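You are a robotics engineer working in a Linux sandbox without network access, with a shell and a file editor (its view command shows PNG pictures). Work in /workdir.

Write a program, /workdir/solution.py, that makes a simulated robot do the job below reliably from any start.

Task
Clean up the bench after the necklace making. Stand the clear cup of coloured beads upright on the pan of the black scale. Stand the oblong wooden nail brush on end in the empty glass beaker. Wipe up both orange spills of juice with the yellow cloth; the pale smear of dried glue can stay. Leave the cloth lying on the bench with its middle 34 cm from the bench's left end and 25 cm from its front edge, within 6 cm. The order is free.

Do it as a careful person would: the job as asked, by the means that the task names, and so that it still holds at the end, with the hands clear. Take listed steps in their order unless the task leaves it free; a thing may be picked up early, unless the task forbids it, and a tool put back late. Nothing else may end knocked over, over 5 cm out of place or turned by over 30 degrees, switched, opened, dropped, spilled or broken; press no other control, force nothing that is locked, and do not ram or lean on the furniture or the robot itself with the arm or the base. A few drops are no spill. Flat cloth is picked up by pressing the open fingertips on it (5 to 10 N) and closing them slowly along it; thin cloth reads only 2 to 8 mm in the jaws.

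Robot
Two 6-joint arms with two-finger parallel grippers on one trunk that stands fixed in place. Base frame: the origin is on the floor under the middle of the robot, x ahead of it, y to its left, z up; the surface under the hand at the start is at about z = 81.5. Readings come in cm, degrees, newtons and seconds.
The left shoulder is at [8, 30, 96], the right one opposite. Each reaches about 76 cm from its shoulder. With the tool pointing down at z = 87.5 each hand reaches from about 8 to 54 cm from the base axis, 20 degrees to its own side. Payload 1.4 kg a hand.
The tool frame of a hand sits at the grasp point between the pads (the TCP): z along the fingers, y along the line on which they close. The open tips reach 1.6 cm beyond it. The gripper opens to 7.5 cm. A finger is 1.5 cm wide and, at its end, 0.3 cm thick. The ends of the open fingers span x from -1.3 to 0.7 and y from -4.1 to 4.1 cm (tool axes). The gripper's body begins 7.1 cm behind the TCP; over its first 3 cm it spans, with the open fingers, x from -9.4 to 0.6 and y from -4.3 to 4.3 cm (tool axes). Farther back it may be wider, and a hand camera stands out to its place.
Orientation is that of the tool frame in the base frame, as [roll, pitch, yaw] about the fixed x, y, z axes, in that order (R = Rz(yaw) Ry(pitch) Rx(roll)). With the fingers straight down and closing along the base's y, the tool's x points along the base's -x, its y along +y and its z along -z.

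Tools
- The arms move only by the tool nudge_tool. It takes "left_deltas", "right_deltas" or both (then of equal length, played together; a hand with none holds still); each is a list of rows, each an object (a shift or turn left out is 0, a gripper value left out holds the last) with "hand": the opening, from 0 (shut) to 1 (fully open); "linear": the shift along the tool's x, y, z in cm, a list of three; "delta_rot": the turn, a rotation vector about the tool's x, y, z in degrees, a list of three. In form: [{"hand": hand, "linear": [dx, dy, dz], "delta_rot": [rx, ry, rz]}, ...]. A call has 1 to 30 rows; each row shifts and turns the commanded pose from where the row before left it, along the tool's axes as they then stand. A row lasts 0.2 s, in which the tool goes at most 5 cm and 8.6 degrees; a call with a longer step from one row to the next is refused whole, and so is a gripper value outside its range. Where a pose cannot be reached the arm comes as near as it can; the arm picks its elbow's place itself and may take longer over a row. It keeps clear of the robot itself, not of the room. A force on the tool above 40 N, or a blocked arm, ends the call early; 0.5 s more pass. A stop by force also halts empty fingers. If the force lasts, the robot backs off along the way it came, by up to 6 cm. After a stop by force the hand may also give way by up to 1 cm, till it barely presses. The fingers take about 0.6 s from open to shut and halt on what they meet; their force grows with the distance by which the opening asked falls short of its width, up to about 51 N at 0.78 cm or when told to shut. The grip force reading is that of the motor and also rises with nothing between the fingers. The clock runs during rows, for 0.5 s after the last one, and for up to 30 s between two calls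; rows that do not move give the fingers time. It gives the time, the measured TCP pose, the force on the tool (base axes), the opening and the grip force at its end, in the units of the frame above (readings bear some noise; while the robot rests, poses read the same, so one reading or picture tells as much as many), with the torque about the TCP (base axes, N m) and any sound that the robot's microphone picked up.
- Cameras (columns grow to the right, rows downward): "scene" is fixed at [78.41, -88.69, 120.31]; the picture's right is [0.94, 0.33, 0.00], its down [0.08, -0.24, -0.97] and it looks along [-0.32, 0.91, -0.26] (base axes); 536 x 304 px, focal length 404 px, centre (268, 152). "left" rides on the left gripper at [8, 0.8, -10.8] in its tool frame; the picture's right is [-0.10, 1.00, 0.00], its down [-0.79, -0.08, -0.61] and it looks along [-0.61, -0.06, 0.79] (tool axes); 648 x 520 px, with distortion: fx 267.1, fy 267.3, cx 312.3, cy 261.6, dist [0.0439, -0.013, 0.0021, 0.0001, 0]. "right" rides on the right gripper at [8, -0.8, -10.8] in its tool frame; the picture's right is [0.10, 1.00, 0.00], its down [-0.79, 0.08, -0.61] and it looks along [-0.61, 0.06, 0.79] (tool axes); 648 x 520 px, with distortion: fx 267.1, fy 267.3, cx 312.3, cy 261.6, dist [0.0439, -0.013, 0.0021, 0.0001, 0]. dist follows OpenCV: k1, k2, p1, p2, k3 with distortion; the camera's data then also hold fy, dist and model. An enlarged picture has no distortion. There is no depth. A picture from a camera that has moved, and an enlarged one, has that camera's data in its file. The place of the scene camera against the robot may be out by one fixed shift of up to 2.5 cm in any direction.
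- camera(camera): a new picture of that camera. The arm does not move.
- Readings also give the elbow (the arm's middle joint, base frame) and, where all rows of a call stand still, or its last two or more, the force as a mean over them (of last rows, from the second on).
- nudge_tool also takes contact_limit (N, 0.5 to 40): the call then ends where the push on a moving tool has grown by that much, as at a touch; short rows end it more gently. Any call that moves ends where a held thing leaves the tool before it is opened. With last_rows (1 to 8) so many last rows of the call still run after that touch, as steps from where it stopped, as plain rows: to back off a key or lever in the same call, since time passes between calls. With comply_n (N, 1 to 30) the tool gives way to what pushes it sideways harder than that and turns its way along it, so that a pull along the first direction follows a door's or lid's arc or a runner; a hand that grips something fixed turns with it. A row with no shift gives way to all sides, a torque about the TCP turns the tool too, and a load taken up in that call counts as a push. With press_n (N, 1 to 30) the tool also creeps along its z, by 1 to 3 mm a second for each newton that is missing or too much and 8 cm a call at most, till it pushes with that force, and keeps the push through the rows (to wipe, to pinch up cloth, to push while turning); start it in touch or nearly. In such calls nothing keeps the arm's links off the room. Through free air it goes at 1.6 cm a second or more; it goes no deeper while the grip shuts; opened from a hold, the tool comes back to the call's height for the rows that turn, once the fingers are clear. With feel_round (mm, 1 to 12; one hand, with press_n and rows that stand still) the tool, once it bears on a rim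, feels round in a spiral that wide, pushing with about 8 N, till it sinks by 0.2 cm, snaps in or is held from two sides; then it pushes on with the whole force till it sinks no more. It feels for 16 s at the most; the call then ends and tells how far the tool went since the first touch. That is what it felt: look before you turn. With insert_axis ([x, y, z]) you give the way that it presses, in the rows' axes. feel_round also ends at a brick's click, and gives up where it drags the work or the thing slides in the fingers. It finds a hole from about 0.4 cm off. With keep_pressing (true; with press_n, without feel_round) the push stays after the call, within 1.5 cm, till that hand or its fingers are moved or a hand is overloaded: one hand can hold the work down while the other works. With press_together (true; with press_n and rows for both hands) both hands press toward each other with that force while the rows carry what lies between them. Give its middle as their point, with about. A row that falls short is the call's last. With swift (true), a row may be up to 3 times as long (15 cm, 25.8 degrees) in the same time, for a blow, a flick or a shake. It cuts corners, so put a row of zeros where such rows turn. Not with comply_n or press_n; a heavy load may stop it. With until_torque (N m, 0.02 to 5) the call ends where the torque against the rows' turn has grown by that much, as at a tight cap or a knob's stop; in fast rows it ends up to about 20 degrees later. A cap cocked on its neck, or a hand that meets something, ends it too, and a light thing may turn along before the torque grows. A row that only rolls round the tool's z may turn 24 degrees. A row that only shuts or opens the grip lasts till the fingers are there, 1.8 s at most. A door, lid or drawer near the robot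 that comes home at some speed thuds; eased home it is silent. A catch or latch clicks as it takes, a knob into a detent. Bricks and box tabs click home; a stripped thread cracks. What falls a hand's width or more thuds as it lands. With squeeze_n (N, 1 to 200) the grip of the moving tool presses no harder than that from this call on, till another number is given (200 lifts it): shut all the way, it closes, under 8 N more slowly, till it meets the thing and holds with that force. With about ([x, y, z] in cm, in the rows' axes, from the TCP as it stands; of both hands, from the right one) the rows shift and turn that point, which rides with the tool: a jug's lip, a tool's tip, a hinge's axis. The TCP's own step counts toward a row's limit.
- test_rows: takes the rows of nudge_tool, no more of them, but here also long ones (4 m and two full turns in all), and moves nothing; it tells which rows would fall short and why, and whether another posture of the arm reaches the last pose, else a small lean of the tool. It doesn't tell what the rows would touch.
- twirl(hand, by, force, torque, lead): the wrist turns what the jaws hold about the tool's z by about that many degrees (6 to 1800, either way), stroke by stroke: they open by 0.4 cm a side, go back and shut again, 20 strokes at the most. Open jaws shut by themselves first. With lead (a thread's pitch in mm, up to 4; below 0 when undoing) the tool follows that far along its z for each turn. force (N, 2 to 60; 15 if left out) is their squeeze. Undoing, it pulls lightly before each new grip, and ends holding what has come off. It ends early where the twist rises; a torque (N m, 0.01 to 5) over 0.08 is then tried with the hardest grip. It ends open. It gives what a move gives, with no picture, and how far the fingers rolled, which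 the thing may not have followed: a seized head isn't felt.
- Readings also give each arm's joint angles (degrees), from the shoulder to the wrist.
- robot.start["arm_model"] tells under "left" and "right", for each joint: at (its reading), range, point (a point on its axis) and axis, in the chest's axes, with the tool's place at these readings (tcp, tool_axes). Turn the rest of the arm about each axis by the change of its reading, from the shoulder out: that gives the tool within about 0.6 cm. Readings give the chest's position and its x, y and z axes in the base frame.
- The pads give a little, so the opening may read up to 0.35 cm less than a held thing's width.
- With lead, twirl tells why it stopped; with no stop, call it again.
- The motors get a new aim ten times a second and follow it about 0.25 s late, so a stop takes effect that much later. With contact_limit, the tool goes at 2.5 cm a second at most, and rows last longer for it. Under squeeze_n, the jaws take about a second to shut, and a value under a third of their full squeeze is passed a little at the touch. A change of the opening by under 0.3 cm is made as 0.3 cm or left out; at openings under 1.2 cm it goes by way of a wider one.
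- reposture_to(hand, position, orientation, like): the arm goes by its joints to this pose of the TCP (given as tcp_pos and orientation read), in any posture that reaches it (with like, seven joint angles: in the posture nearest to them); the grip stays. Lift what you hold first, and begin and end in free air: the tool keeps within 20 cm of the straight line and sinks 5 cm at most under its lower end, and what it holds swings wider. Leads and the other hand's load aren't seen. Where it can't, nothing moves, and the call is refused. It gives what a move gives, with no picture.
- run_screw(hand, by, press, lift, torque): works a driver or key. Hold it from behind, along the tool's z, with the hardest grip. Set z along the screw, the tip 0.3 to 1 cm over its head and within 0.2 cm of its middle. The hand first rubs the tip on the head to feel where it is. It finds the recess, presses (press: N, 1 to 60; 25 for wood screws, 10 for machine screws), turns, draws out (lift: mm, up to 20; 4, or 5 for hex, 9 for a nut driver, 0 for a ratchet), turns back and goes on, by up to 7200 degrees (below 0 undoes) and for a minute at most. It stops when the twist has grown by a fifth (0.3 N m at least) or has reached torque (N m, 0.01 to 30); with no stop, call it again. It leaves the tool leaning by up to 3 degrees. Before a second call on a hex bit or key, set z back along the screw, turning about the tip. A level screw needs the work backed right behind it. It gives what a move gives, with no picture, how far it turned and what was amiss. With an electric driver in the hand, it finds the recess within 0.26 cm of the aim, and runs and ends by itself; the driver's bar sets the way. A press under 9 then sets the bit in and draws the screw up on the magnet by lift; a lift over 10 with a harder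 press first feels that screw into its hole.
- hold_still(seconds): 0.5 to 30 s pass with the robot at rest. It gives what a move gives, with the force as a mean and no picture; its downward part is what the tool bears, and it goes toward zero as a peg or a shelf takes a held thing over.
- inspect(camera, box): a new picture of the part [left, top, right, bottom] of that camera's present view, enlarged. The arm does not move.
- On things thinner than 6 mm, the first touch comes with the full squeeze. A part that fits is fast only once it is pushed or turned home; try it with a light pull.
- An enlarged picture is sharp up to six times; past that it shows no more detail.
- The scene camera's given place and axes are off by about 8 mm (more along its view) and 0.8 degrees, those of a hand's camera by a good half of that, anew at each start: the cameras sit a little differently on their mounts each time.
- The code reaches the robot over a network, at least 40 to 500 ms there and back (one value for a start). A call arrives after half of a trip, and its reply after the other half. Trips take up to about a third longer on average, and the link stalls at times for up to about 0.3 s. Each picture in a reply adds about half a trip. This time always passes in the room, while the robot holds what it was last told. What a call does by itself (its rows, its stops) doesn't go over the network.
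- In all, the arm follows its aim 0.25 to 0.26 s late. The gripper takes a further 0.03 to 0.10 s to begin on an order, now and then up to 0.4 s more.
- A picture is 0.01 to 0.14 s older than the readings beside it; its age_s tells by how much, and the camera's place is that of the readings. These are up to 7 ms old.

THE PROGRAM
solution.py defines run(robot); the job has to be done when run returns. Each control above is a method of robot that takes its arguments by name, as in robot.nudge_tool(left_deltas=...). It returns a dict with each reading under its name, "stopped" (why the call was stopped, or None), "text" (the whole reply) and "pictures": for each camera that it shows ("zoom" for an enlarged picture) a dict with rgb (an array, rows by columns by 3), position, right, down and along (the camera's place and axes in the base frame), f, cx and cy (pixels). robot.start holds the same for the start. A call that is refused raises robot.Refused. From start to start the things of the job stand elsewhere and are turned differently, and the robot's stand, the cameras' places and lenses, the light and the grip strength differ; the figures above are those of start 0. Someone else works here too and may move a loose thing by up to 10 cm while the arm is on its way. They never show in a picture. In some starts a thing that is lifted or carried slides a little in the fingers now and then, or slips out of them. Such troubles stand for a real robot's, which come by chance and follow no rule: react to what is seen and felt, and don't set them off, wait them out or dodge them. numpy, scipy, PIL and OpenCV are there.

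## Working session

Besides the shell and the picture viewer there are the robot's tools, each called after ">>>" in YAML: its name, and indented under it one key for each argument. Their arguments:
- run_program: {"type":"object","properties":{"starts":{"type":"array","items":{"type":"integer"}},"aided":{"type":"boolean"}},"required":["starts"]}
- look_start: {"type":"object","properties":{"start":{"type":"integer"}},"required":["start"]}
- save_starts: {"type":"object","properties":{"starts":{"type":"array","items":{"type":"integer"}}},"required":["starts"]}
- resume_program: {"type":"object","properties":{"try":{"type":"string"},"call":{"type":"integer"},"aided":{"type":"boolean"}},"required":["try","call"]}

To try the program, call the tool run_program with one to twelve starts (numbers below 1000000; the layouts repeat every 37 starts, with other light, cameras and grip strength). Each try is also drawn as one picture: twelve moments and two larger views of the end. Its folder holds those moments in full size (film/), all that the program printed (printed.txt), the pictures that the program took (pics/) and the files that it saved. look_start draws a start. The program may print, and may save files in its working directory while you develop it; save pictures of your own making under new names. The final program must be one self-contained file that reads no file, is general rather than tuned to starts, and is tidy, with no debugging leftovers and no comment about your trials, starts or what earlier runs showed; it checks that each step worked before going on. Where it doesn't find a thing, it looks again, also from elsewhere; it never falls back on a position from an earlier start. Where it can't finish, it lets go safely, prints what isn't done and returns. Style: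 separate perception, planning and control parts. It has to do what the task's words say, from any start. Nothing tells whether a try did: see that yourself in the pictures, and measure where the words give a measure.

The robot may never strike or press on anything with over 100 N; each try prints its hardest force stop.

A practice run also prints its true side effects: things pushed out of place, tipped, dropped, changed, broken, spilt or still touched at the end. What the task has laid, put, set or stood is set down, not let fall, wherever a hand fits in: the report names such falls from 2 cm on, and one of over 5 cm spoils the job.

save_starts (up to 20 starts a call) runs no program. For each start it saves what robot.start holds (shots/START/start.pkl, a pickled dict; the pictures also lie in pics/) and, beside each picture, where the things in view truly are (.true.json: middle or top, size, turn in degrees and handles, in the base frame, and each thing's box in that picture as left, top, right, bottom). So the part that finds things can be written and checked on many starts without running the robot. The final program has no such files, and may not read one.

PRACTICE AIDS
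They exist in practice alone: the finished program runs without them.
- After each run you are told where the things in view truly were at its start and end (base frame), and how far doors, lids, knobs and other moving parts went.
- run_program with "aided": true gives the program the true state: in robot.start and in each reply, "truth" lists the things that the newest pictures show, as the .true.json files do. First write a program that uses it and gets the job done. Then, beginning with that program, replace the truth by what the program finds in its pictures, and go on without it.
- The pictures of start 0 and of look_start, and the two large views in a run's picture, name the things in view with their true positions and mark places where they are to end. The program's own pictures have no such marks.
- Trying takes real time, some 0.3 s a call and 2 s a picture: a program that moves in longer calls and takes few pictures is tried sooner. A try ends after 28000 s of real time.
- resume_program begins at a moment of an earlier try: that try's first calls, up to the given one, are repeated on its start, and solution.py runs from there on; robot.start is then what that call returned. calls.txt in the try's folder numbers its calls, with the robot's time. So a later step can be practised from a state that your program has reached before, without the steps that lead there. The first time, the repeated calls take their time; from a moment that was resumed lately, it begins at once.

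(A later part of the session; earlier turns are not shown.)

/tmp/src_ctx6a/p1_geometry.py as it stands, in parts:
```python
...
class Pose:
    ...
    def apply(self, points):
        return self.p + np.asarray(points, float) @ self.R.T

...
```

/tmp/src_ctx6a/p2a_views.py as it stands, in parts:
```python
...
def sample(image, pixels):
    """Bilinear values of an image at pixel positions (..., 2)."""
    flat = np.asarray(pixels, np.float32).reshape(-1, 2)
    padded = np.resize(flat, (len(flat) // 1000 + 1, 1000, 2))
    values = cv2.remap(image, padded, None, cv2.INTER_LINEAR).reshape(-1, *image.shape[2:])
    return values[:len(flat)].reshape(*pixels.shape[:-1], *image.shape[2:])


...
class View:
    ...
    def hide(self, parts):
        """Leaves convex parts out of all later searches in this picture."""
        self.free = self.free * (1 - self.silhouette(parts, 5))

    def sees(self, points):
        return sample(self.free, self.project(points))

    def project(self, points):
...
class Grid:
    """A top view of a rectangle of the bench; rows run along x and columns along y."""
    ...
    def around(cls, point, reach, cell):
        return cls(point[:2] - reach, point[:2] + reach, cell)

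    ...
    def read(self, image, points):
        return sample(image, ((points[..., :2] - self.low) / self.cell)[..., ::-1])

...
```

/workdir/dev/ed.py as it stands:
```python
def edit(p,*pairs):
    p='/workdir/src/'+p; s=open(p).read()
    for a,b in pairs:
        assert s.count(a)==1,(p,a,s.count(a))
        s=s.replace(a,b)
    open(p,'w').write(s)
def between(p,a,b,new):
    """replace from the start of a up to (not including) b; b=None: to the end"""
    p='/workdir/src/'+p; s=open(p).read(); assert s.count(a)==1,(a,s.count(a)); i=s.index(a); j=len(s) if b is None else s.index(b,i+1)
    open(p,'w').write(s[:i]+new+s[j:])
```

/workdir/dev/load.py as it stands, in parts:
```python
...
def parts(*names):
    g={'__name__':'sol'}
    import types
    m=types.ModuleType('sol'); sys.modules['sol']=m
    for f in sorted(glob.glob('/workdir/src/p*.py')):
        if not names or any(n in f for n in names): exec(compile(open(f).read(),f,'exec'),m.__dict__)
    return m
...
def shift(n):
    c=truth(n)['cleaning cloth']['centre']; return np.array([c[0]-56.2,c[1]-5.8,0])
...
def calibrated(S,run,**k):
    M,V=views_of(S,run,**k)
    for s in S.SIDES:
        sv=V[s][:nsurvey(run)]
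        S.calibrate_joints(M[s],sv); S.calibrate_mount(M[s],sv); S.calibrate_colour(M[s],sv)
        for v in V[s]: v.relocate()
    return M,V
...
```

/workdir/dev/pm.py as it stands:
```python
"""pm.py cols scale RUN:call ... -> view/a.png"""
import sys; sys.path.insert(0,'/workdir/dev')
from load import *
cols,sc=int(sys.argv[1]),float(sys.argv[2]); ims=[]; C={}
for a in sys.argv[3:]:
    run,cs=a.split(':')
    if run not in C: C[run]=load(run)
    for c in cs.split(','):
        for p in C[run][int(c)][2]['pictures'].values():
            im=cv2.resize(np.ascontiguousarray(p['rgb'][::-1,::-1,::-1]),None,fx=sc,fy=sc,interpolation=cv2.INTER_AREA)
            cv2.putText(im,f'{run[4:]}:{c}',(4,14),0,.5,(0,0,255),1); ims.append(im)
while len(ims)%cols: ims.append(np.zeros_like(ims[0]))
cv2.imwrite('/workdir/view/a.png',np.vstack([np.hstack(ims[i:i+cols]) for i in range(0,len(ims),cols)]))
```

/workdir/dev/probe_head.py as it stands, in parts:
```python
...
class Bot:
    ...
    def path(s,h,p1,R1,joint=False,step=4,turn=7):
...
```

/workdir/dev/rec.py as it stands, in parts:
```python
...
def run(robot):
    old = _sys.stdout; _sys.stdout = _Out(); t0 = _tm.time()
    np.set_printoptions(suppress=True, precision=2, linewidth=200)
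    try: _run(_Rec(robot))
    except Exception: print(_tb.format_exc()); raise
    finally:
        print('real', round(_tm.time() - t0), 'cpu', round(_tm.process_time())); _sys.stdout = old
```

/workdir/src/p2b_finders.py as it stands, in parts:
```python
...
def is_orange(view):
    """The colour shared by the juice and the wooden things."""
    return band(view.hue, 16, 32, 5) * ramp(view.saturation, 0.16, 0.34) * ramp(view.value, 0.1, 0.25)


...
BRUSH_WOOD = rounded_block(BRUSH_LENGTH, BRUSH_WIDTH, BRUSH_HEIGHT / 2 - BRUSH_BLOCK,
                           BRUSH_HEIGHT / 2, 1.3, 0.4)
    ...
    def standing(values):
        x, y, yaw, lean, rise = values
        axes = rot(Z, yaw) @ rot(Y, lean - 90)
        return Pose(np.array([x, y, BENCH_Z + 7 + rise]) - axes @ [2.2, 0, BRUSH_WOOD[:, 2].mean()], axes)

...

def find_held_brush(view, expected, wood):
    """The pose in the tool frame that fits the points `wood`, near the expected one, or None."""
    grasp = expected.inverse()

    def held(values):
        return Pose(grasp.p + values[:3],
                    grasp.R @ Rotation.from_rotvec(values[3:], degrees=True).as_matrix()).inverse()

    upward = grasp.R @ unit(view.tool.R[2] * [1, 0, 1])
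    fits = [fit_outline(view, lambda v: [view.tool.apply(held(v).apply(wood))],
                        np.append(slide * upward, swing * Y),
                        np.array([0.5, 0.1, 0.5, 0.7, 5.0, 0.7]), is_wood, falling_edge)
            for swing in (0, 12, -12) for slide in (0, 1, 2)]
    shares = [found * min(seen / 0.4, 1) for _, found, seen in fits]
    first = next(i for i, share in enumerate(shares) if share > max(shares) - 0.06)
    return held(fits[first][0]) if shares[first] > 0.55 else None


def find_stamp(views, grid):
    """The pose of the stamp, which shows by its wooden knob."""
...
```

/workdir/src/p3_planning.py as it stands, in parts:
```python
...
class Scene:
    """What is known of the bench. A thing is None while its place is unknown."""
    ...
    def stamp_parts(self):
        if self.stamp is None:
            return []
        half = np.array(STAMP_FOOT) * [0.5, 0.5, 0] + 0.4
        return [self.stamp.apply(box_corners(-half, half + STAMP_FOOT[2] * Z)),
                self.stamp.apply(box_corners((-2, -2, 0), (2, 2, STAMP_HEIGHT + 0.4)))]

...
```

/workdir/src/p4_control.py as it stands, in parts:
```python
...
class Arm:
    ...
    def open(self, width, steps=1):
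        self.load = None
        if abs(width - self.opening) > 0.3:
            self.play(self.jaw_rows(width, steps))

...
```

>>> run_program:
  starts: [76,77,78,79,80,81,82,83]

```text
start 76: the program ran to its end; ended at 604 s after 325 calls; force stops 0; side effects: none; picture: runs/022_start76/film.png
truly, at the start (base frame, cm): bead cup middle [42.8, -24.5, 85.8], turned 74.0 degrees; kitchen scale pan top [61.8, -33.0, 83.3], turned -90.0 degrees; nail brush middle [42.1, 18.2, 83.2], turned 96.0 degrees; lab beaker middle [24.5, -21.0, 86.2], turned -92.0 degrees; cleaning cloth middle [56.2, -4.2, 81.6], its own corners [[43.9, 8.4, 81.6], [43.5, -15.5, 81.7], [67.7, -16.2, 81.6], [68.1, 7.7, 81.6]], 100% lying open; index card middle [32.0, 17.0, 81.6], turned -90.0 degrees; rubber stamp middle [53.0, 20.0, 85.4], turned -90.0 degrees; kitchen scale tare button middle [51.4, -38.5, 83.4], slid to -0.0 (shut 0.0, open 0.2); plywood offcut middle [52.0, -44.0, 81.8], turned -40.0 degrees; kitchen scale middle [60.0, -33.0, 82.4], turned -90.0 degrees; ink pad middle [70.0, 16.0, 82.3], turned -90.0 degrees; battery charger middle [66.0, -55.0, 82.9], turned -90.0 degrees; plywood offcut middle [73.0, -22.0, 81.8], turned -110.0 degrees
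truly, at the end (base frame, cm): bead cup middle [60.5, -32.5, 87.6], turned 44.0 degrees; kitchen scale pan top [61.8, -33.0, 83.3], turned -90.0 degrees; nail brush middle [46.4, 24.0, 83.2], turned 95.0 degrees; lab beaker middle [24.5, -21.0, 86.2], turned -92.0 degrees; cleaning cloth middle [46.1, -1.1, 82.7], its own corners [[41.2, -1.6, 81.6], [44.4, -2.0, 84.8], [46.0, -11.6, 81.6], [48.7, 8.7, 81.6]], 30% lying open; long workbench top [56.0, -55.0, 81.5], turned -90.0 degrees; plywood offcut middle [52.0, -44.0, 81.8], turned -40.0 degrees; kitchen scale tare button middle [51.4, -38.5, 83.4], slid to -0.0 (shut 0.0, open 0.2); tester spring contact middle [52.1, -69.3, 84.1], slid to -0.0 (shut 0.0, open 0.4); index card middle [32.0, 17.0, 81.6], turned -90.0 degrees
truly, parts that move: kitchen scale tare button slides from 0 (shut) to 2 (open) mm: -0 at the start, -0 to -0 on the way, -0 at the end; left spring contact slides from 0 (shut) to 4 (open) mm: -0 at the start, -0 to -0 on the way, -0 at the end; right spring contact slides from 0 (shut) to 4 (open) mm: -0 at the start, -0 to -0 on the way, -0 at the end; charger switch turns from -12 (shut) to 12 (open) degrees: -12 at the start, -12 to -12 on the way, -12 at the end; tester spring contact slides from 0 (shut) to 4 (open) mm: -0 at the start, -0 to -0 on the way, -0 at the end; test key slides from 0 (shut) to 2 (open) mm: -0 at the start, -0 to -0 on the way, -0 at the end

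start 77: the program ran to its end; ended at 358 s after 185 calls; force stops 0; side effects: none; picture: runs/022_start77/film.png
truly, at the start (base frame, cm): bead cup middle [42.7, -33.3, 85.8], turned 67.0 degrees; kitchen scale pan top [61.8, -33.0, 83.3], turned -90.0 degrees; nail brush middle [42.8, 16.0, 83.2], turned -56.0 degrees; lab beaker middle [28.6, -25.8, 86.2], turned 59.0 degrees; cleaning cloth middle [56.2, -4.2, 81.6], its own corners [[43.9, 8.4, 81.6], [43.5, -15.5, 81.7], [67.7, -16.2, 81.6], [68.1, 7.7, 81.6]], 100% lying open; long workbench top [56.0, -55.0, 81.5], turned -90.0 degrees; kitchen scale tare button middle [51.4, -38.5, 83.4], slid to -0.0 (shut 0.0, open 0.2); kitchen scale middle [60.0, -33.0, 82.4], turned -90.0 degrees; plywood offcut middle [52.0, -44.0, 81.8], turned -40.0 degrees; index card middle [32.0, 17.0, 81.6], turned -90.0 degrees; rubber stamp middle [53.0, 20.0, 85.4], turned -90.0 degrees; plywood offcut middle [73.0, -22.0, 81.8], turned -110.0 degrees; left spring contact middle [61.1, -53.2, 84.1], slid to -0.0 (shut 0.0, open 0.4); right spring contact middle [61.1, -56.8, 84.1], slid to -0.0 (shut 0.0, open 0.4); battery charger middle [66.0, -55.0, 82.9], turned -90.0 degrees; ink pad middle [70.0, 16.0, 82.3], turned -90.0 degrees
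truly, at the end (base frame, cm): bead cup middle [60.9, -32.9, 87.6], turned 41.0 degrees; kitchen scale pan top [61.8, -33.0, 83.3], turned -90.0 degrees; nail brush middle [28.8, -25.1, 86.6], turned 110.0 degrees; lab beaker middle [28.7, -25.6, 86.2], turned 60.0 degrees; cleaning cloth middle [45.5, -4.1, 82.5], its own corners [[41.0, -3.5, 81.8], [40.4, -5.6, 83.6], [44.5, -14.2, 81.6], [47.5, 6.3, 81.6]], 30% lying open; long workbench top [56.0, -55.0, 81.5], turned -90.0 degrees; plywood offcut middle [52.0, -44.0, 81.8], turned -40.0 degrees; kitchen scale tare button middle [51.4, -38.5, 83.4], slid to -0.0 (shut 0.0, open 0.2); index card middle [32.0, 17.0, 81.6], turned -90.0 degrees; battery tester middle [57.0, -70.0, 82.9], turned -98.0 degrees
truly, parts that move: kitchen scale tare button slides from 0 (shut) to 2 (open) mm: -0 at the start, -0 to -0 on the way, -0 at the end; left spring contact slides from 0 (shut) to 4 (open) mm: -0 at the start, -0 to -0 on the way, -0 at the end; right spring contact slides from 0 (shut) to 4 (open) mm: -0 at the start, -0 to -0 on the way, -0 at the end; charger switch turns from -12 (shut) to 12 (open) degrees: -12 at the start, -12 to -12 on the way, -12 at the end; tester spring contact slides from 0 (shut) to 4 (open) mm: -0 at the start, -0 to -0 on the way, -0 at the end; test key slides from 0 (shut) to 2 (open) mm: -0 at the start, -0 to -0 on the way, -0 at the end; tools drawer slides from 0 (shut) to 350 (open) mm: 0 at the start, 0 to 0 on the way, 0 at the end

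start 78: the program ran to its end; ended at 248 s after 146 calls; force stops 0; side effects: none; picture: runs/022_start78/film.png
truly, at the start (base frame, cm): bead cup middle [40.3, -17.8, 85.8], turned 155.0 degrees; kitchen scale pan top [61.8, -23.0, 83.3], turned -90.0 degrees; nail brush middle [47.2, 31.1, 83.2], turned -90.0 degrees; lab beaker middle [23.3, -12.3, 86.2], turned 15.0 degrees; cleaning cloth middle [56.2, 5.8, 81.6], its own corners [[43.9, 18.4, 81.6], [43.5, -5.5, 81.7], [67.7, -6.2, 81.6], [68.1, 17.7, 81.6]], 100% lying open; index card middle [32.0, 27.0, 81.6], turned -90.0 degrees; kitchen scale tare button middle [51.4, -28.5, 83.4], slid to -0.0 (shut 0.0, open 0.2); rubber stamp middle [53.0, 30.0, 85.4], turned -90.0 degrees; plywood offcut middle [52.0, -34.0, 81.8], turned -40.0 degrees; kitchen scale middle [60.0, -23.0, 82.4], turned -90.0 degrees; left spring contact middle [61.1, -43.2, 84.1], slid to -0.0 (shut 0.0, open 0.4); ink pad middle [70.0, 26.0, 82.3], turned -90.0 degrees; battery charger middle [66.0, -45.0, 82.9], turned -90.0 degrees; battery tester middle [57.0, -60.0, 82.9], turned -98.0 degrees; test key middle [59.2, -60.3, 84.4], slid to -0.0 (shut 0.0, open 0.2); plywood offcut middle [73.0, -12.0, 81.8], turned -110.0 degrees
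truly, at the end (base frame, cm): bead cup middle [61.0, -22.5, 87.6], turned 112.0 degrees; kitchen scale pan top [61.8, -23.0, 83.3], turned -90.0 degrees; nail brush middle [23.6, -12.2, 86.6], turned 94.0 degrees; lab beaker middle [23.3, -12.4, 86.2], turned 15.0 degrees; cleaning cloth middle [45.9, 6.8, 82.4], its own corners [[40.8, 11.1, 81.9], [39.6, 3.4, 82.6], [49.0, -2.4, 81.6], [52.0, 14.1, 81.6]], 30% lying open; index card middle [32.0, 27.0, 81.6], turned -90.0 degrees; plywood offcut middle [52.0, -34.0, 81.8], turned -40.0 degrees; battery tester middle [57.0, -60.0, 82.9], turned -98.0 degrees; kitchen scale tare button middle [51.4, -28.5, 83.4], slid to -0.0 (shut 0.0, open 0.2); rubber stamp middle [53.0, 30.0, 85.4], turned -90.0 degrees; test key middle [59.2, -60.3, 84.4], slid to -0.0 (shut 0.0, open 0.2); rechargeable battery middle [56.0, -70.2, 82.6], turned 0.0 degrees; left spring contact middle [61.1, -43.2, 84.1], slid to -0.0 (shut 0.0, open 0.4)
truly, parts that move: kitchen scale tare button slides from 0 (shut) to 2 (open) mm: -0 at the start, -0 to -0 on the way, -0 at the end; left spring contact slides from 0 (shut) to 4 (open) mm: -0 at the start, -0 to -0 on the way, -0 at the end; test key slides from 0 (shut) to 2 (open) mm: -0 at the start, -0 to -0 on the way, -0 at the end; right spring contact slides from 0 (shut) to 4 (open) mm: -0 at the start, -0 to -0 on the way, -0 at the end; charger switch turns from -12 (shut) to 12 (open) degrees: -12 at the start, -12 to -12 on the way, -12 at the end; tester spring contact slides from 0 (shut) to 4 (open) mm: -0 at the start, -0 to -0 on the way, -0 at the end

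start 79: the program ran to its end; ended at 396 s after 240 calls; force stops 0; side effects: none; picture: runs/022_start79/film.png
truly, at the start (base frame, cm): bead cup middle [42.9, -19.4, 85.8], turned -107.0 degrees; kitchen scale pan top [61.8, -23.0, 83.3], turned -90.0 degrees; nail brush middle [42.0, 33.5, 83.2], turned 98.0 degrees; lab beaker middle [32.7, -14.8, 86.2], turned 4.0 degrees; cleaning cloth middle [56.2, 5.8, 81.6], its own corners [[43.9, 18.4, 81.6], [43.5, -5.5, 81.7], [67.7, -6.2, 81.6], [68.1, 17.7, 81.6]], 100% lying open; long workbench top [56.0, -45.0, 81.5], turned -90.0 degrees; index card middle [32.0, 27.0, 81.6], turned -90.0 degrees; kitchen scale tare button middle [51.4, -28.5, 83.4], slid to -0.0 (shut 0.0, open 0.2); rubber stamp middle [53.0, 30.0, 85.4], turned -90.0 degrees; plywood offcut middle [52.0, -34.0, 81.8], turned -40.0 degrees; kitchen scale middle [60.0, -23.0, 82.4], turned -90.0 degrees; ink pad middle [70.0, 26.0, 82.3], turned -90.0 degrees; battery charger middle [66.0, -45.0, 82.9], turned -90.0 degrees; charger switch middle [69.5, -47.7, 84.6], turned to -12.0 degrees (shut -12.0, open 12.0); battery tester middle [57.0, -60.0, 82.9], turned -98.0 degrees; test key middle [59.2, -60.3, 84.4], slid to -0.0 (shut 0.0, open 0.2)
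truly, at the end (base frame, cm): bead cup middle [59.7, -23.0, 87.6], turned -147.0 degrees; kitchen scale pan top [61.8, -23.0, 83.3], turned -90.0 degrees; lab beaker middle [32.7, -14.8, 86.2], turned 4.0 degrees; long workbench top [56.0, -45.0, 81.5], turned -90.0 degrees; index card middle [32.0, 27.0, 81.6], turned -90.0 degrees; plywood offcut middle [52.0, -34.0, 81.8], turned -40.0 degrees; battery tester middle [57.0, -60.0, 82.9], turned -98.0 degrees; rubber stamp middle [53.0, 30.0, 85.4], turned -90.0 degrees; test key middle [59.2, -60.3, 84.4], slid to -0.0 (shut 0.0, open 0.2); kitchen scale tare button middle [51.4, -28.5, 83.4], slid to -0.0 (shut 0.0, open 0.2); rechargeable battery middle [56.0, -70.2, 82.6], turned 0.0 degrees
truly, parts that move: kitchen scale tare button slides from 0 (shut) to 2 (open) mm: -0 at the start, -0 to -0 on the way, -0 at the end; charger switch turns from -12 (shut) to 12 (open) degrees: -12 at the start, -12 to -12 on the way, -12 at the end; test key slides from 0 (shut) to 2 (open) mm: -0 at the start, -0 to -0 on the way, -0 at the end; right spring contact slides from 0 (shut) to 4 (open) mm: -0 at the start, -0 to -0 on the way, -0 at the end; left spring contact slides from 0 (shut) to 4 (open) mm: -0 at the start, -0 to -0 on the way, -0 at the end; tester spring contact slides from 0 (shut) to 4 (open) mm: -0 at the start, -0 to -0 on the way, -0 at the end; tools drawer slides from 0 (shut) to 350 (open) mm: 0 at the start, 0 to 0 on the way, 0 at the end

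start 80: the program ran to its end; ended at 250 s after 147 calls; force stops 0; side effects: none; picture: runs/022_start80/film.png
truly, at the start (base frame, cm): bead cup middle [42.4, -25.8, 85.8], turned -94.0 degrees; kitchen scale pan top [61.8, -23.0, 83.3], turned -90.0 degrees; nail brush middle [45.4, 30.4, 83.2], turned 86.0 degrees; lab beaker middle [28.8, -19.7, 86.2], turned 88.0 degrees; cleaning cloth middle [56.2, 5.8, 81.6], its own corners [[43.9, 18.4, 81.6], [43.5, -5.5, 81.7], [67.7, -6.2, 81.6], [68.1, 17.7, 81.6]], 100% lying open; long workbench top [56.0, -45.0, 81.5], turned -90.0 degrees; index card middle [32.0, 27.0, 81.6], turned -90.0 degrees; rubber stamp middle [53.0, 30.0, 85.4], turned -90.0 degrees; kitchen scale tare button middle [51.4, -28.5, 83.4], slid to -0.0 (shut 0.0, open 0.2); plywood offcut middle [52.0, -34.0, 81.8], turned -40.0 degrees; ink pad middle [70.0, 26.0, 82.3], turned -90.0 degrees; kitchen scale middle [60.0, -23.0, 82.4], turned -90.0 degrees; tester spring contact middle [52.1, -59.3, 84.1], slid to -0.0 (shut 0.0, open 0.4); battery charger middle [66.0, -45.0, 82.9], turned -90.0 degrees; tools drawer middle [36.2, 8.0, 55.4], slid to 0.0 (shut 0.0, open 35.0); battery tester middle [57.0, -60.0, 82.9], turned -98.0 degrees
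truly, at the end (base frame, cm): bead cup middle [60.4, -22.8, 87.6], turned -113.0 degrees; kitchen scale pan top [61.8, -23.0, 83.3], turned -90.0 degrees; nail brush middle [29.2, -19.0, 86.6], turned 116.0 degrees; lab beaker middle [28.8, -19.6, 86.2], turned 88.0 degrees; cleaning cloth middle [45.6, 7.1, 82.4], its own corners [[39.4, 8.1, 81.6], [39.4, 4.5, 83.5], [48.9, -1.4, 81.6], [49.9, 16.4, 81.6]], 30% lying open; long workbench top [56.0, -45.0, 81.5], turned -90.0 degrees; index card middle [32.0, 27.0, 81.6], turned -90.0 degrees; tester spring contact middle [52.1, -59.3, 84.1], slid to -0.0 (shut 0.0, open 0.4); plywood offcut middle [52.0, -34.0, 81.8], turned -40.0 degrees; rubber stamp middle [53.0, 30.0, 85.4], turned -90.0 degrees; battery tester middle [57.0, -60.0, 82.9], turned -98.0 degrees; kitchen scale tare button middle [51.4, -28.5, 83.4], slid to -0.0 (shut 0.0, open 0.2); test key middle [59.2, -60.3, 84.4], slid to -0.0 (shut 0.0, open 0.2); rechargeable battery middle [56.0, -70.2, 82.6], turned 0.0 degrees
truly, parts that move: kitchen scale tare button slides from 0 (shut) to 2 (open) mm: -0 at the start, -0 to -0 on the way, -0 at the end; tester spring contact slides from 0 (shut) to 4 (open) mm: -0 at the start, -0 to -0 on the way, -0 at the end; tools drawer slides from 0 (shut) to 350 (open) mm: 0 at the start, 0 to 0 on the way, 0 at the end; test key slides from 0 (shut) to 2 (open) mm: -0 at the start, -0 to -0 on the way, -0 at the end; charger switch turns from -12 (shut) to 12 (open) degrees: -12 at the start, -12 to -12 on the way, -12 at the end; left spring contact slides from 0 (shut) to 4 (open) mm: -0 at the start, -0 to -0 on the way, -0 at the end; right spring contact slides from 0 (shut) to 4 (open) mm: -0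 at the start, -0 to -0 on the way, -0 at the end

start 81: the program ran to its end; ended at 327 s after 161 calls; force stops 0; side effects: none; picture: runs/022_start81/film.png
truly, at the start (base frame, cm): bead cup middle [39.7, -18.0, 85.8], turned 95.0 degrees; kitchen scale pan top [61.8, -23.0, 83.3], turned -90.0 degrees; nail brush middle [42.3, 32.7, 83.2], turned -151.0 degrees; lab beaker middle [27.6, -19.2, 86.2], turned -173.0 degrees; cleaning cloth middle [56.2, 5.8, 81.6], its own corners [[43.9, 18.4, 81.6], [43.5, -5.5, 81.7], [67.7, -6.2, 81.6], [68.1, 17.7, 81.6]], 100% lying open; long workbench top [56.0, -45.0, 81.5], turned -90.0 degrees; index card middle [32.0, 27.0, 81.6], turned -90.0 degrees; kitchen scale tare button middle [51.4, -28.5, 83.4], slid to -0.0 (shut 0.0, open 0.2); rubber stamp middle [53.0, 30.0, 85.4], turned -90.0 degrees; plywood offcut middle [52.0, -34.0, 81.8], turned -40.0 degrees; kitchen scale middle [60.0, -23.0, 82.4], turned -90.0 degrees; ink pad middle [70.0, 26.0, 82.3], turned -90.0 degrees; battery charger middle [66.0, -45.0, 82.9], turned -90.0 degrees; charger switch middle [69.5, -47.7, 84.6], turned to -12.0 degrees (shut -12.0, open 12.0); battery tester middle [57.0, -60.0, 82.9], turned -98.0 degrees; test key middle [59.2, -60.3, 84.4], slid to -0.0 (shut 0.0, open 0.2)
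truly, at the end (base frame, cm): bead cup middle [60.7, -22.3, 87.6], turned 62.0 degrees; kitchen scale pan top [61.8, -23.0, 83.3], turned -90.0 degrees; nail brush middle [27.3, -18.7, 86.6], turned -65.0 degrees; lab beaker middle [27.6, -19.2, 86.2], turned -172.0 degrees; long workbench top [56.0, -45.0, 81.5], turned -90.0 degrees; index card middle [32.0, 27.0, 81.6], turned -90.0 degrees; plywood offcut middle [52.0, -34.0, 81.8], turned -40.0 degrees; battery tester middle [57.0, -60.0, 82.9], turned -98.0 degrees; kitchen scale tare button middle [51.4, -28.5, 83.4], slid to -0.0 (shut 0.0, open 0.2); test key middle [59.2, -60.3, 84.4], slid to -0.0 (shut 0.0, open 0.2); rubber stamp middle [53.0, 30.0, 85.4], turned -90.0 degrees; rechargeable battery middle [56.0, -70.2, 82.6], turned 0.0 degrees
truly, parts that move: kitchen scale tare button slides from 0 (shut) to 2 (open) mm: -0 at the start, -0 to -0 on the way, -0 at the end; charger switch turns from -12 (shut) to 12 (open) degrees: -12 at the start, -12 to -12 on the way, -12 at the end; test key slides from 0 (shut) to 2 (open) mm: -0 at the start, -0 to -0 on the way, -0 at the end; left spring contact slides from 0 (shut) to 4 (open) mm: -0 at the start, -0 to -0 on the way, -0 at the end; right spring contact slides from 0 (shut) to 4 (open) mm: -0 at the start, -0 to -0 on the way, -0 at the end; tester spring contact slides from 0 (shut) to 4 (open) mm: -0 at the start, -0 to -0 on the way, -0 at the end; tools drawer slides from 0 (shut) to 350 (open) mm: 0 at the start, 0 to 0 on the way, 0 at the end

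start 82: the program ran to its end; ended at 302 s after 168 calls; force stops 0; side effects: none; picture: runs/022_start82/film.png
truly, at the start (base frame, cm): bead cup middle [42.2, -24.5, 85.8], turned -161.0 degrees; kitchen scale pan top [61.8, -23.0, 83.3], turned -90.0 degrees; nail brush middle [42.4, 31.2, 83.2], turned -160.0 degrees; lab beaker middle [30.8, -19.7, 86.2], turned -118.0 degrees; cleaning cloth middle [56.2, 5.8, 81.6], its own corners [[43.9, 18.4, 81.6], [43.5, -5.5, 81.7], [67.7, -6.2, 81.6], [68.1, 17.7, 81.6]], 100% lying open; index card middle [32.0, 27.0, 81.6], turned -90.0 degrees; rubber stamp middle [53.0, 30.0, 85.4], turned -90.0 degrees; kitchen scale tare button middle [51.4, -28.5, 83.4], slid to -0.0 (shut 0.0, open 0.2); plywood offcut middle [52.0, -34.0, 81.8], turned -40.0 degrees; ink pad middle [70.0, 26.0, 82.3], turned -90.0 degrees; kitchen scale middle [60.0, -23.0, 82.4], turned -90.0 degrees; tester spring contact middle [52.1, -59.3, 84.1], slid to -0.0 (shut 0.0, open 0.4); battery tester middle [57.0, -60.0, 82.9], turned -98.0 degrees; test key middle [59.2, -60.3, 84.4], slid to -0.0 (shut 0.0, open 0.2)
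truly, at the end (base frame, cm): bead cup middle [59.9, -23.1, 87.6], turned 169.0 degrees; kitchen scale pan top [61.8, -23.0, 83.3], turned -90.0 degrees; nail brush middle [30.6, -19.4, 86.6], turned -55.0 degrees; lab beaker middle [30.9, -19.7, 86.2], turned -118.0 degrees; cleaning cloth middle [45.5, 7.1, 82.4], its own corners [[39.0, 6.4, 81.6], [39.6, 4.3, 82.9], [51.6, -1.8, 81.6], [45.0, 19.5, 81.6]], 39% lying open; index card middle [32.0, 27.0, 81.6], turned -90.0 degrees; plywood offcut middle [52.0, -34.0, 81.8], turned -40.0 degrees; battery tester middle [57.0, -60.0, 82.9], turned -98.0 degrees; kitchen scale tare button middle [51.4, -28.5, 83.4], slid to -0.0 (shut 0.0, open 0.2); rubber stamp middle [53.0, 30.0, 85.4], turned -90.0 degrees; test key middle [59.2, -60.3, 84.4], slid to -0.0 (shut 0.0, open 0.2); rechargeable battery middle [56.0, -70.2, 82.6], turned 0.0 degrees
truly, parts that move: kitchen scale tare button slides from 0 (shut) to 2 (open) mm: -0 at the start, -0 to -0 on the way, -0 at the end; tester spring contact slides from 0 (shut) to 4 (open) mm: -0 at the start, -0 to -0 on the way, -0 at the end; test key slides from 0 (shut) to 2 (open) mm: -0 at the start, -0 to -0 on the way, -0 at the end; right spring contact slides from 0 (shut) to 4 (open) mm: -0 at the start, -0 to -0 on the way, -0 at the end; left spring contact slides from 0 (shut) to 4 (open) mm: -0 at the start, -0 to -0 on the way, -0 at the end; charger switch turns from -12 (shut) to 12 (open) degrees: -12 at the start, -12 to -12 on the way, -12 at the end

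start 83: the program ran to its end; ended at 299 s after 166 calls; force stops 0; side effects: none; picture: runs/022_start83/film.png
truly, at the start (base frame, cm): bead cup middle [38.3, -22.8, 85.8], turned -93.0 degrees; kitchen scale pan top [61.8, -23.0, 83.3], turned -90.0 degrees; nail brush middle [45.3, 24.7, 83.2], turned 58.0 degrees; lab beaker middle [24.7, -17.8, 86.2], turned -19.0 degrees; cleaning cloth middle [56.2, 5.8, 81.6], its own corners [[43.9, 18.4, 81.6], [43.5, -5.5, 81.7], [67.7, -6.2, 81.6], [68.1, 17.7, 81.6]], 100% lying open; long workbench top [56.0, -45.0, 81.5], turned -90.0 degrees; index card middle [32.0, 27.0, 81.6], turned -90.0 degrees; rubber stamp middle [53.0, 30.0, 85.4], turned -90.0 degrees; plywood offcut middle [52.0, -34.0, 81.8], turned -40.0 degrees; ink pad middle [70.0, 26.0, 82.3], turned -90.0 degrees; kitchen scale middle [60.0, -23.0, 82.4], turned -90.0 degrees; right spring contact middle [61.1, -46.8, 84.1], slid to -0.0 (shut 0.0, open 0.4); tester spring contact middle [52.1, -59.3, 84.1], slid to -0.0 (shut 0.0, open 0.4); battery charger middle [66.0, -45.0, 82.9], turned -90.0 degrees; battery tester middle [57.0, -60.0, 82.9], turned -98.0 degrees; test key middle [59.2, -60.3, 84.4], slid to -0.0 (shut 0.0, open 0.2)
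truly, at the end (base frame, cm): bead cup middle [61.7, -22.6, 87.6], turned -127.0 degrees; kitchen scale pan top [61.8, -23.0, 83.3], turned -90.0 degrees; nail brush middle [24.8, -18.5, 86.6], turned 97.0 degrees; lab beaker middle [24.7, -17.8, 86.2], turned -19.0 degrees; cleaning cloth middle [46.1, 6.2, 82.6], its own corners [[42.9, 7.2, 81.6], [41.0, 2.8, 82.0], [43.2, -1.9, 81.6], [46.4, 16.4, 81.6]], 26% lying open; long workbench top [56.0, -45.0, 81.5], turned -90.0 degrees; index card middle [32.0, 27.0, 81.6], turned -90.0 degrees; plywood offcut middle [52.0, -34.0, 81.8], turned -40.0 degrees; kitchen scale tare button middle [51.4, -28.5, 83.4], slid to -0.0 (shut 0.0, open 0.2); battery tester middle [57.0, -60.0, 82.9], turned -98.0 degrees; rubber stamp middle [53.0, 30.0, 85.4], turned -90.0 degrees; rechargeable battery middle [56.0, -70.2, 82.6], turned 0.0 degrees
truly, parts that move: right spring contact slides from 0 (shut) to 4 (open) mm: -0 at the start, -0 to -0 on the way, -0 at the end; tester spring contact slides from 0 (shut) to 4 (open) mm: -0 at the start, -0 to -0 on the way, -0 at the end; test key slides from 0 (shut) to 2 (open) mm: -0 at the start, -0 to -0 on the way, -0 at the end; charger switch turns from -12 (shut) to 12 (open) degrees: -12 at the start, -12 to -12 on the way, -12 at the end; kitchen scale tare button slides from 0 (shut) to 2 (open) mm: -0 at the start, -0 to -0 on the way, -0 at the end; left spring contact slides from 0 (shut) to 4 (open) mm: -0 at the start, -0 to -0 on the way, -0 at the end
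```

```bash
cd /workdir; python3 dev/sum.py 022; cut -c1-200 runs/022_start76/out.txt | grep -v -E "scale|cloth \[|cup \[" | head -50; python3 dev/endv.py $(cd runs; ls -d 022_*)
```

```text
022_start78 cg 0.44 16.4; bg 3.51 52.8; rim 0.72; J 41.96 A554; pinch 0.59; J 0.25 A160; END 248s real 702 cpu 20
022_start80 cg 0.44 18.7; bg 3.5 45.5; rim 1.0; J 43.29 A559; pinch 0.22; J 0.2 A161; END 250s real 679 cpu 20
022_start82 cg 0.5 18.0; bg 3.52 52.8; TURN; bg 3.5 52.7; rim 1.0; rim 0.43; J 43.54 A556; pinch 0.23; J 0.0 A205; END 302s real 790 cpu 25
022_start81 cg 0.46 18.4; bg 3.53 44.4; TURN; bg 3.51 44.8; rim 1.0; J 43.94 A547; pinch 0.21; J 0.16 A170; END 326s real 779 cpu 24
022_start79 cg 0.48 19.9; bg 3.52 46.1; 
   !67 Looking again: the left arm stopped: stopped in row 1 left hand: the held thing left the tool; the commanded p
   !112 brush not seen 1
   !112 Looking again: the brush is out of sight.
     bg 3.5 46.1; rim 1.0; J 43.16 A556; pinch 0.22; J 0.0 A180; END 396s real 849 cpu 33
022_start77 cg 0.46 16.7; bg 3.53 51.0; TURN; bg 3.49 50.8; rim 0.95; J 42.61 A568; pinch 0.23; J 0.92 A193; pinch 0.48; J 0.0 A163; END 358s real 1127 cpu 24
022_start83 cg 0.46 18.9; bg 3.5 46.9; rim 0.74; J 43.94 A554; pinch 0.21; J 1.73 A189; pinch 0.55; J 0.0 A148; END 299s real 1106 cpu 22
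022_start76 cg 0.49 18.4; 
   !60 brush not seen 1
   !60 Looking again: the brush is out of sight.
   !104 Planning anew: the brush has moved.
   !108 Planning anew: the brush has moved.
   !110 brush not seen 1
   !110 Looking again: the brush is out of sight.
   !152 Planning anew: the brush has moved.
   !154 brush not seen 1
   !154 Looking again: the brush is out of sight.
   !192 brush not seen 1
   !192 Looking again: the brush is out of sight.
   !234 Planning anew: the brush has moved.
     J 42.61 A555; pinch 0.21; J 0.54 A183; pinch 0.28; J 0.0 A160; 
   !325 Not done: the brush is not in the beaker.
     END 604s real 1387 cpu 59
[20 33s] left [-0.58  0.    0.   -1.5   1.01  0.48] [-0.31 -0.71  0.51] [170. 168. 172.]
[36 56s] right [-0.74  0.    0.   -0.88  0.14  1.29] [0.13 0.12 0.68] [172. 171. 170.]
[36 56s] beaker [ 24.62 -21.33  90.65] 16
[36 56s] survey: in beaker False brush (array([42.17, 18.7 , 83.2 ]), array([-0.13,  0.99,  0.  ]), array([0., 0., 1.])) stamp [53.5 20.2 81.5] card [32.25 17.18 81.5 ]
[36 56s] cup plan right 1.25 short [-0.3   0.02  1.8 ]
[45 78s] cup grip 0.49 18.4
[58 108s] brush [42.16 18.49 83.2 ] 1
[60 111s] brush not seen 1
[60 111s] Looking again: the brush is out of sight.
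[99 170s] beaker [ 24.6  -21.22  90.61] 16
[99 170s] survey: in beaker False brush (array([44.9 , 25.1 , 86.37]), array([-0.21, -0.68,  0.71]), array([0.21, 0.68, 0.71])) stamp [53.4 20.1 81.5] card [32.25 17.18 81.5 ]
[103 182s] brush [46.91 25.19 85.87] 1
[104 185s] Planning anew: the brush has moved.
[107 191s] brush [46.25 26.46 86.19] 1
[108 193s] Planning anew: the brush has moved.
[110 196s] brush not seen 1
[110 196s] Looking again: the brush is out of sight.
[147 253s] beaker [ 24.54 -21.31  90.72] 16
[147 253s] survey: in beaker False brush (array([44.8 , 25.05, 86.42]), array([-0.22, -0.65,  0.73]), array([0.23, 0.69, 0.68])) stamp [53.3 20.3 81.5] card [32.25 17.18 81.5 ]
[151 266s] brush [46.91 25.25 85.72] 1
[152 268s] Planning anew: the brush has moved.
[154 272s] brush not seen 1
[154 272s] Looking again: the brush is out of sight.
[189 325s] beaker [ 24.59 -21.27  90.6 ] 16
[189 325s] survey: in beaker False brush (array([43.87, 26.58, 86.25]), array([-0.29, -0.04,  0.96]), array([0.95, 0.12, 0.29])) stamp [53.5 20.2 81.5] card [32.25 17.18 81.5 ]
[192 336s] brush not seen 1
[192 336s] Looking again: the brush is out of sight.
[229 392s] beaker [ 24.64 -21.22  90.61] 16
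[229 392s] survey: in beaker False brush (array([44.55, 23.9 , 86.27]), array([-0.44,  0.66,  0.61]), array([ 0.34, -0.51,  0.79])) stamp [53.4 20.1 81.5] card [32.25 17.18 81.5 ]
[233 406s] brush [46.45 24.44 83.2 ] 1
[234 408s] Planning anew: the brush has moved.
[239 420s] juice 42.61 [34.17 -1.24 81.5 ] cloth area 555
[239 420s] drag right [(array([47., -3., 83.]), 15, 10), (array([27.,  1., 84.]), 15, 0), (array([48., -4., 84.]), 15, 15)]
[252 448s] pinched 0.21 [46.73 -3.6  83.9 ]
[265 490s] juice 0.54 [36.19 -9.78 81.5 ] cloth area 183
[265 490s] drag right [(array([41., -9., 83.]), 0, 5), (array([ 37., -10.,  86.]), 0, 5), (array([46., -4., 84.]), 0, 15)]
[277 518s] pinched 0.28 [40.39 -9.27 84.18]
[288 547s] juice 0.0  cloth area 160
[325 604s] beaker [ 24.56 -21.31  90.68] 16
[325 604s] survey: in beaker False brush (array([44.69, 25.35, 86.42]), array([-0.26, -0.61,  0.75]), array([0.29, 0.69, 0.66])) stamp [53.3 20.3 81.5] card [32.25 17.18 81.5 ]
[325 604s] Not done: the brush is not in the beaker.
[325 604s] real 1387 cpu 59
```

View /workdir/view/a.png

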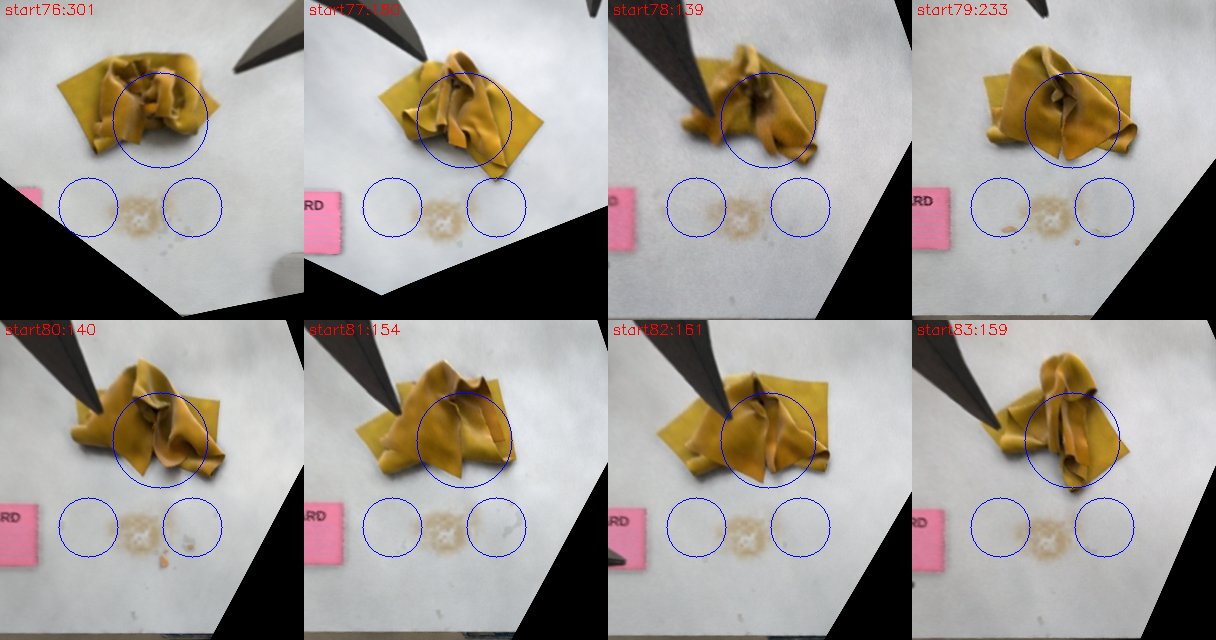

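```bash
cd /workdir && cut -c1-200 runs/022_start79/out.txt | grep -E "brush" | head -12; cat dev/dbg11.py; python3 dev/pm.py 3 0.66 022_start76:58,60,103,233 022_start79:110,112
```

```text
[36 47s] survey: in beaker False brush (array([41.93, 33.6 , 83.2 ]), array([-0.16,  0.99,  0.  ]), array([0., 0., 1.])) stamp [53.2 30.1 81.5] card [31.99 26.96 81.5 ]
[57 93s] brush [41.85 33.52 83.2 ] 1
[59 96s] brush [41.89 33.59 83.2 ] 1
[64 104s] brush grip 3.52 46.1
[66 106s] held brush 3.65 (array([0.52, 0.12, 3.88]), array([ -0.01, -13.43,   0.2 ]))
[107 157s] survey: in beaker False brush (array([39.  , 29.97, 86.24]), array([-0.45, -0.16,  0.88]), array([0.83, 0.3 , 0.48])) stamp [53.4 30.  81.5] card [31.99 26.96 81.5 ]
[112 173s] brush not seen 1
[112 173s] Looking again: the brush is out of sight.
[150 224s] survey: in beaker False brush (array([41.63, 34.  , 83.2 ]), array([-0.17,  0.99,  0.  ]), array([0., 0., 1.])) stamp [53.3 29.9 81.5] card [31.99 26.96 81.5 ]
[154 235s] brush [41.5  34.11 83.2 ] 1
[156 237s] brush [41.54 34.16 83.2 ] 1
[158 242s] brush grip 3.5 46.1
import sys,warnings; sys.path.insert(0,'/workdir/dev'); warnings.simplefilter('ignore')
from load import *
S=parts(); run=sys.argv[1]; M,V=calibrated(S,run); A=sorted(V['left']+V['right'],key=lambda v:v.call)
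job=S.Job.__new__(S.Job); job.scene=S.Scene(); job.models=list(M.values())
import time
for a in sys.argv[2:]:
    t=time.time(); print('==',a)
    if '-' in a:
        lo,hi=map(int,a.split('-')); job.perceive([v for v in A if lo<=v.call<=hi])
        if job.scene.brush is not None:
            p=S.plan_brush(job.models,job.scene); print('plan',p and (p.side,p.score,p.pick.p,p.pick.R[:,2]))
    else:
        try: job.spot('brush',[v for v in A if v.call==int(a)][0]); print(job.scene.brush.p,job.scene.brush.R[:,2])
        except S.Trouble as e: print(e)
    print('t',round(time.time()-t,1))
```

View /workdir/view/a.png

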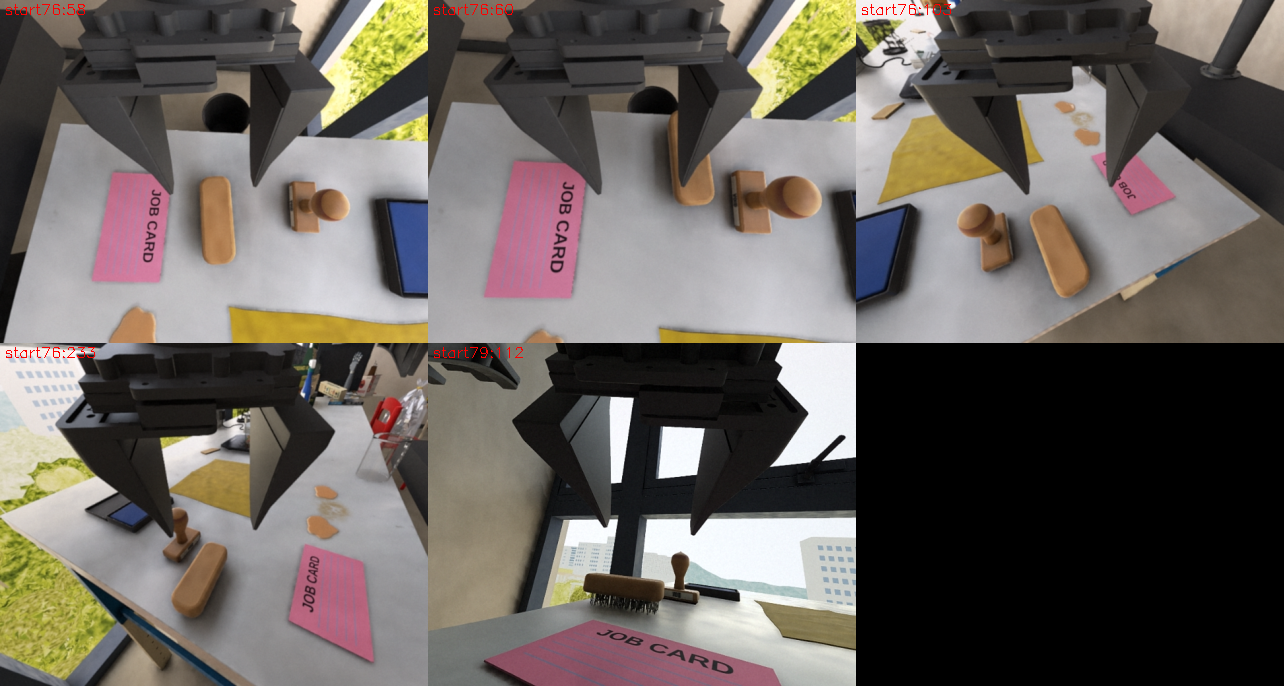

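```bash
cd /workdir && cat > /tmp/e2.py <<'EOF'
import sys; sys.path.insert(0,'/workdir/dev')
from ed import *
edit('p2b_finders.py',
('''def find_held_brush(view, expected, wood):''','''def wood_share(views, brush):
    """How much of the core of the brush's block shows as wood, in all views together."""
    core = brush.apply(BRUSH_WOOD * [0.8, 0.6, 0.3] + 0.7 * BRUSH_WOOD[:, 2].mean() * Z)
    seen = np.array([view.sees(core) for view in views])
    wood = np.array([sample(is_orange(view), view.project(core)) for view in views])
    return np.sum(seen * wood) / (seen.sum() + 1)


def find_brush(views, grid):
    """The pose of the brush, lying or standing. One view can mistake these, but not all of them."""
    poses = [find(views, grid) for find in (find_lying_brush, find_standing_brush)]
    return max((pose for pose in poses if pose is not None),
               key=lambda pose: wood_share(views, pose), default=None)


def find_held_brush(view, expected, wood):'''))
EOF
python3 /tmp/e2.py; cat > dev/standtest.py <<'EOF'
"""standtest.py : lying against standing in each survey of the given runs"""
import sys,warnings,re; sys.path.insert(0,'/workdir/dev'); warnings.simplefilter('ignore')
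from load import *
from multiprocessing import Pool
def one(run):
    S=parts(); L=open(f'/workdir/runs/{run}/out.txt').read()
    ends=[int(c) for c in re.findall(r'\[(\d+) \d+s\] survey: in beaker False',L)]
    if run=='018_start60': ends=[int(c) for c in re.findall(r'\[(\d+) \d+s\] scale \[.*16',L)]
    M,V=calibrated(S,run,keep=lambda i,n:any(e-36<i<=e for e in ends)); A=sorted(V['left']+V['right'],key=lambda v:v.call); out=[]
    sh=shift(int(run.split('start')[1])); grid=S.Grid((19+sh[0],-62),(82,41+sh[1]),.3)
    for e in ends:
        vs=[v for v in A if v.call<=e][-16:]; sc=S.Scene()
        sc.stamp=S.find_stamp(vs,S.Grid.around(np.array([53,30,0])+sh,4,.3))
        for v in vs: v.hide(sc.stamp_parts())
        o=f'{run}:{e}'
        for f in (S.find_lying_brush,S.find_standing_brush):
            p=f(vs,grid); o+=' | none' if p is None else f' | {p.p[:2].round(1)} up {np.degrees(np.arcsin(p.R[2,0])):.0f} {S.wood_share(vs,p):.2f}'
        out.append(o)
    return '\n'.join(out)
if __name__=='__main__':
    with Pool(2) as p:
        for o in p.imap(one,sys.argv[1:]): print(o)
EOF
time python3 dev/standtest.py 022_start76 022_start79 021_start60 018_start60 022_start77 022_start78 022_start83 020_start32 020_start38
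```

```text
022_start76:36 | [42.2 18.7] up 0 1.00 | [39.  17.3] up 63 0.77
022_start76:99 | [46.3 24.6] up 0 1.00 | [44.9 25.1] up 45 0.70
022_start76:147 | [46.3 24.6] up 0 1.00 | [44.8 25.2] up 47 0.83
022_start76:189 | [46.4 24.4] up 0 1.00 | [44.7 24.3] up 37 0.57
022_start76:229 | [46.3 24.6] up 0 0.99 | [44.6 23.9] up 38 0.76
022_start76:325 | [46.3 24.6] up 0 1.00 | [44.7 25.3] up 46 0.82
022_start79:36 | [41.9 33.6] up 0 1.00 | [38.7 35.8] up 66 0.76
022_start79:107 | [41.6 34.3] up 0 1.00 | [39.1 31.6] up 67 0.71
022_start79:150 | [41.6 34. ] up 0 1.00 | none
021_start60:32 | [49.9 35.8] up 0 0.64 | [47.4 35.8] up 70 0.89
021_start60:73 | [50.5 35.7] up 0 0.68 | [47.5 35.6] up 71 0.94
021_start60:121 | [49.5 34.9] up 0 0.48 | [47.4 34.9] up 90 0.92
018_start60:36 | [45.  51.9] up 0 0.98 | [44.1 51. ] up 76 0.85
018_start60:123 | [47.9 40.8] up 0 0.99 | [46.2 40. ] up 44 0.81
018_start60:174 | [49.9 34.6] up 0 0.65 | [47.9 34.7] up 70 0.92
018_start60:213 | [51. 35.] up 0 0.61 | [47.9 34.9] up 70 0.96
018_start60:254 | [51.  36.3] up 0 0.66 | [47.9 34.7] up 71 0.94
018_start60:295 | [49.9 34.7] up 0 0.65 | [47.9 34.7] up 71 0.92
018_start60:349 | [50.8 35. ] up 0 0.60 | [47.8 34.9] up 71 0.94
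018_start60:426 | [ 64.4 -60.7] up 0 0.82 | [37.1 40.8] up 71 0.77
018_start60:460 | [40.  41.1] up 0 0.81 | none
018_start60:492 | [40.1 41.2] up 0 0.88 | [37.  41.4] up 80 0.61
018_start60:526 | [ 64.5 -60.8] up 0 0.83 | none
022_start77:36 | [43.  16.6] up 0 1.00 | [40.  17.2] up 57 0.67
022_start78:36 | [47.1 31.3] up 0 1.00 | [45.  30.2] up 72 0.78
022_start83:36 | [45.2 24.9] up 0 1.00 | [44.3 25.8] up 54 0.83
020_start32:36 | [42.5 12.7] up 0 1.00 | none
020_start38:36 | [45.7 55.6] up 0 0.99 | [44.6 54.5] up 85 0.78
real	1m22.016s
user	2m18.014s
sys	0m3.731s
```

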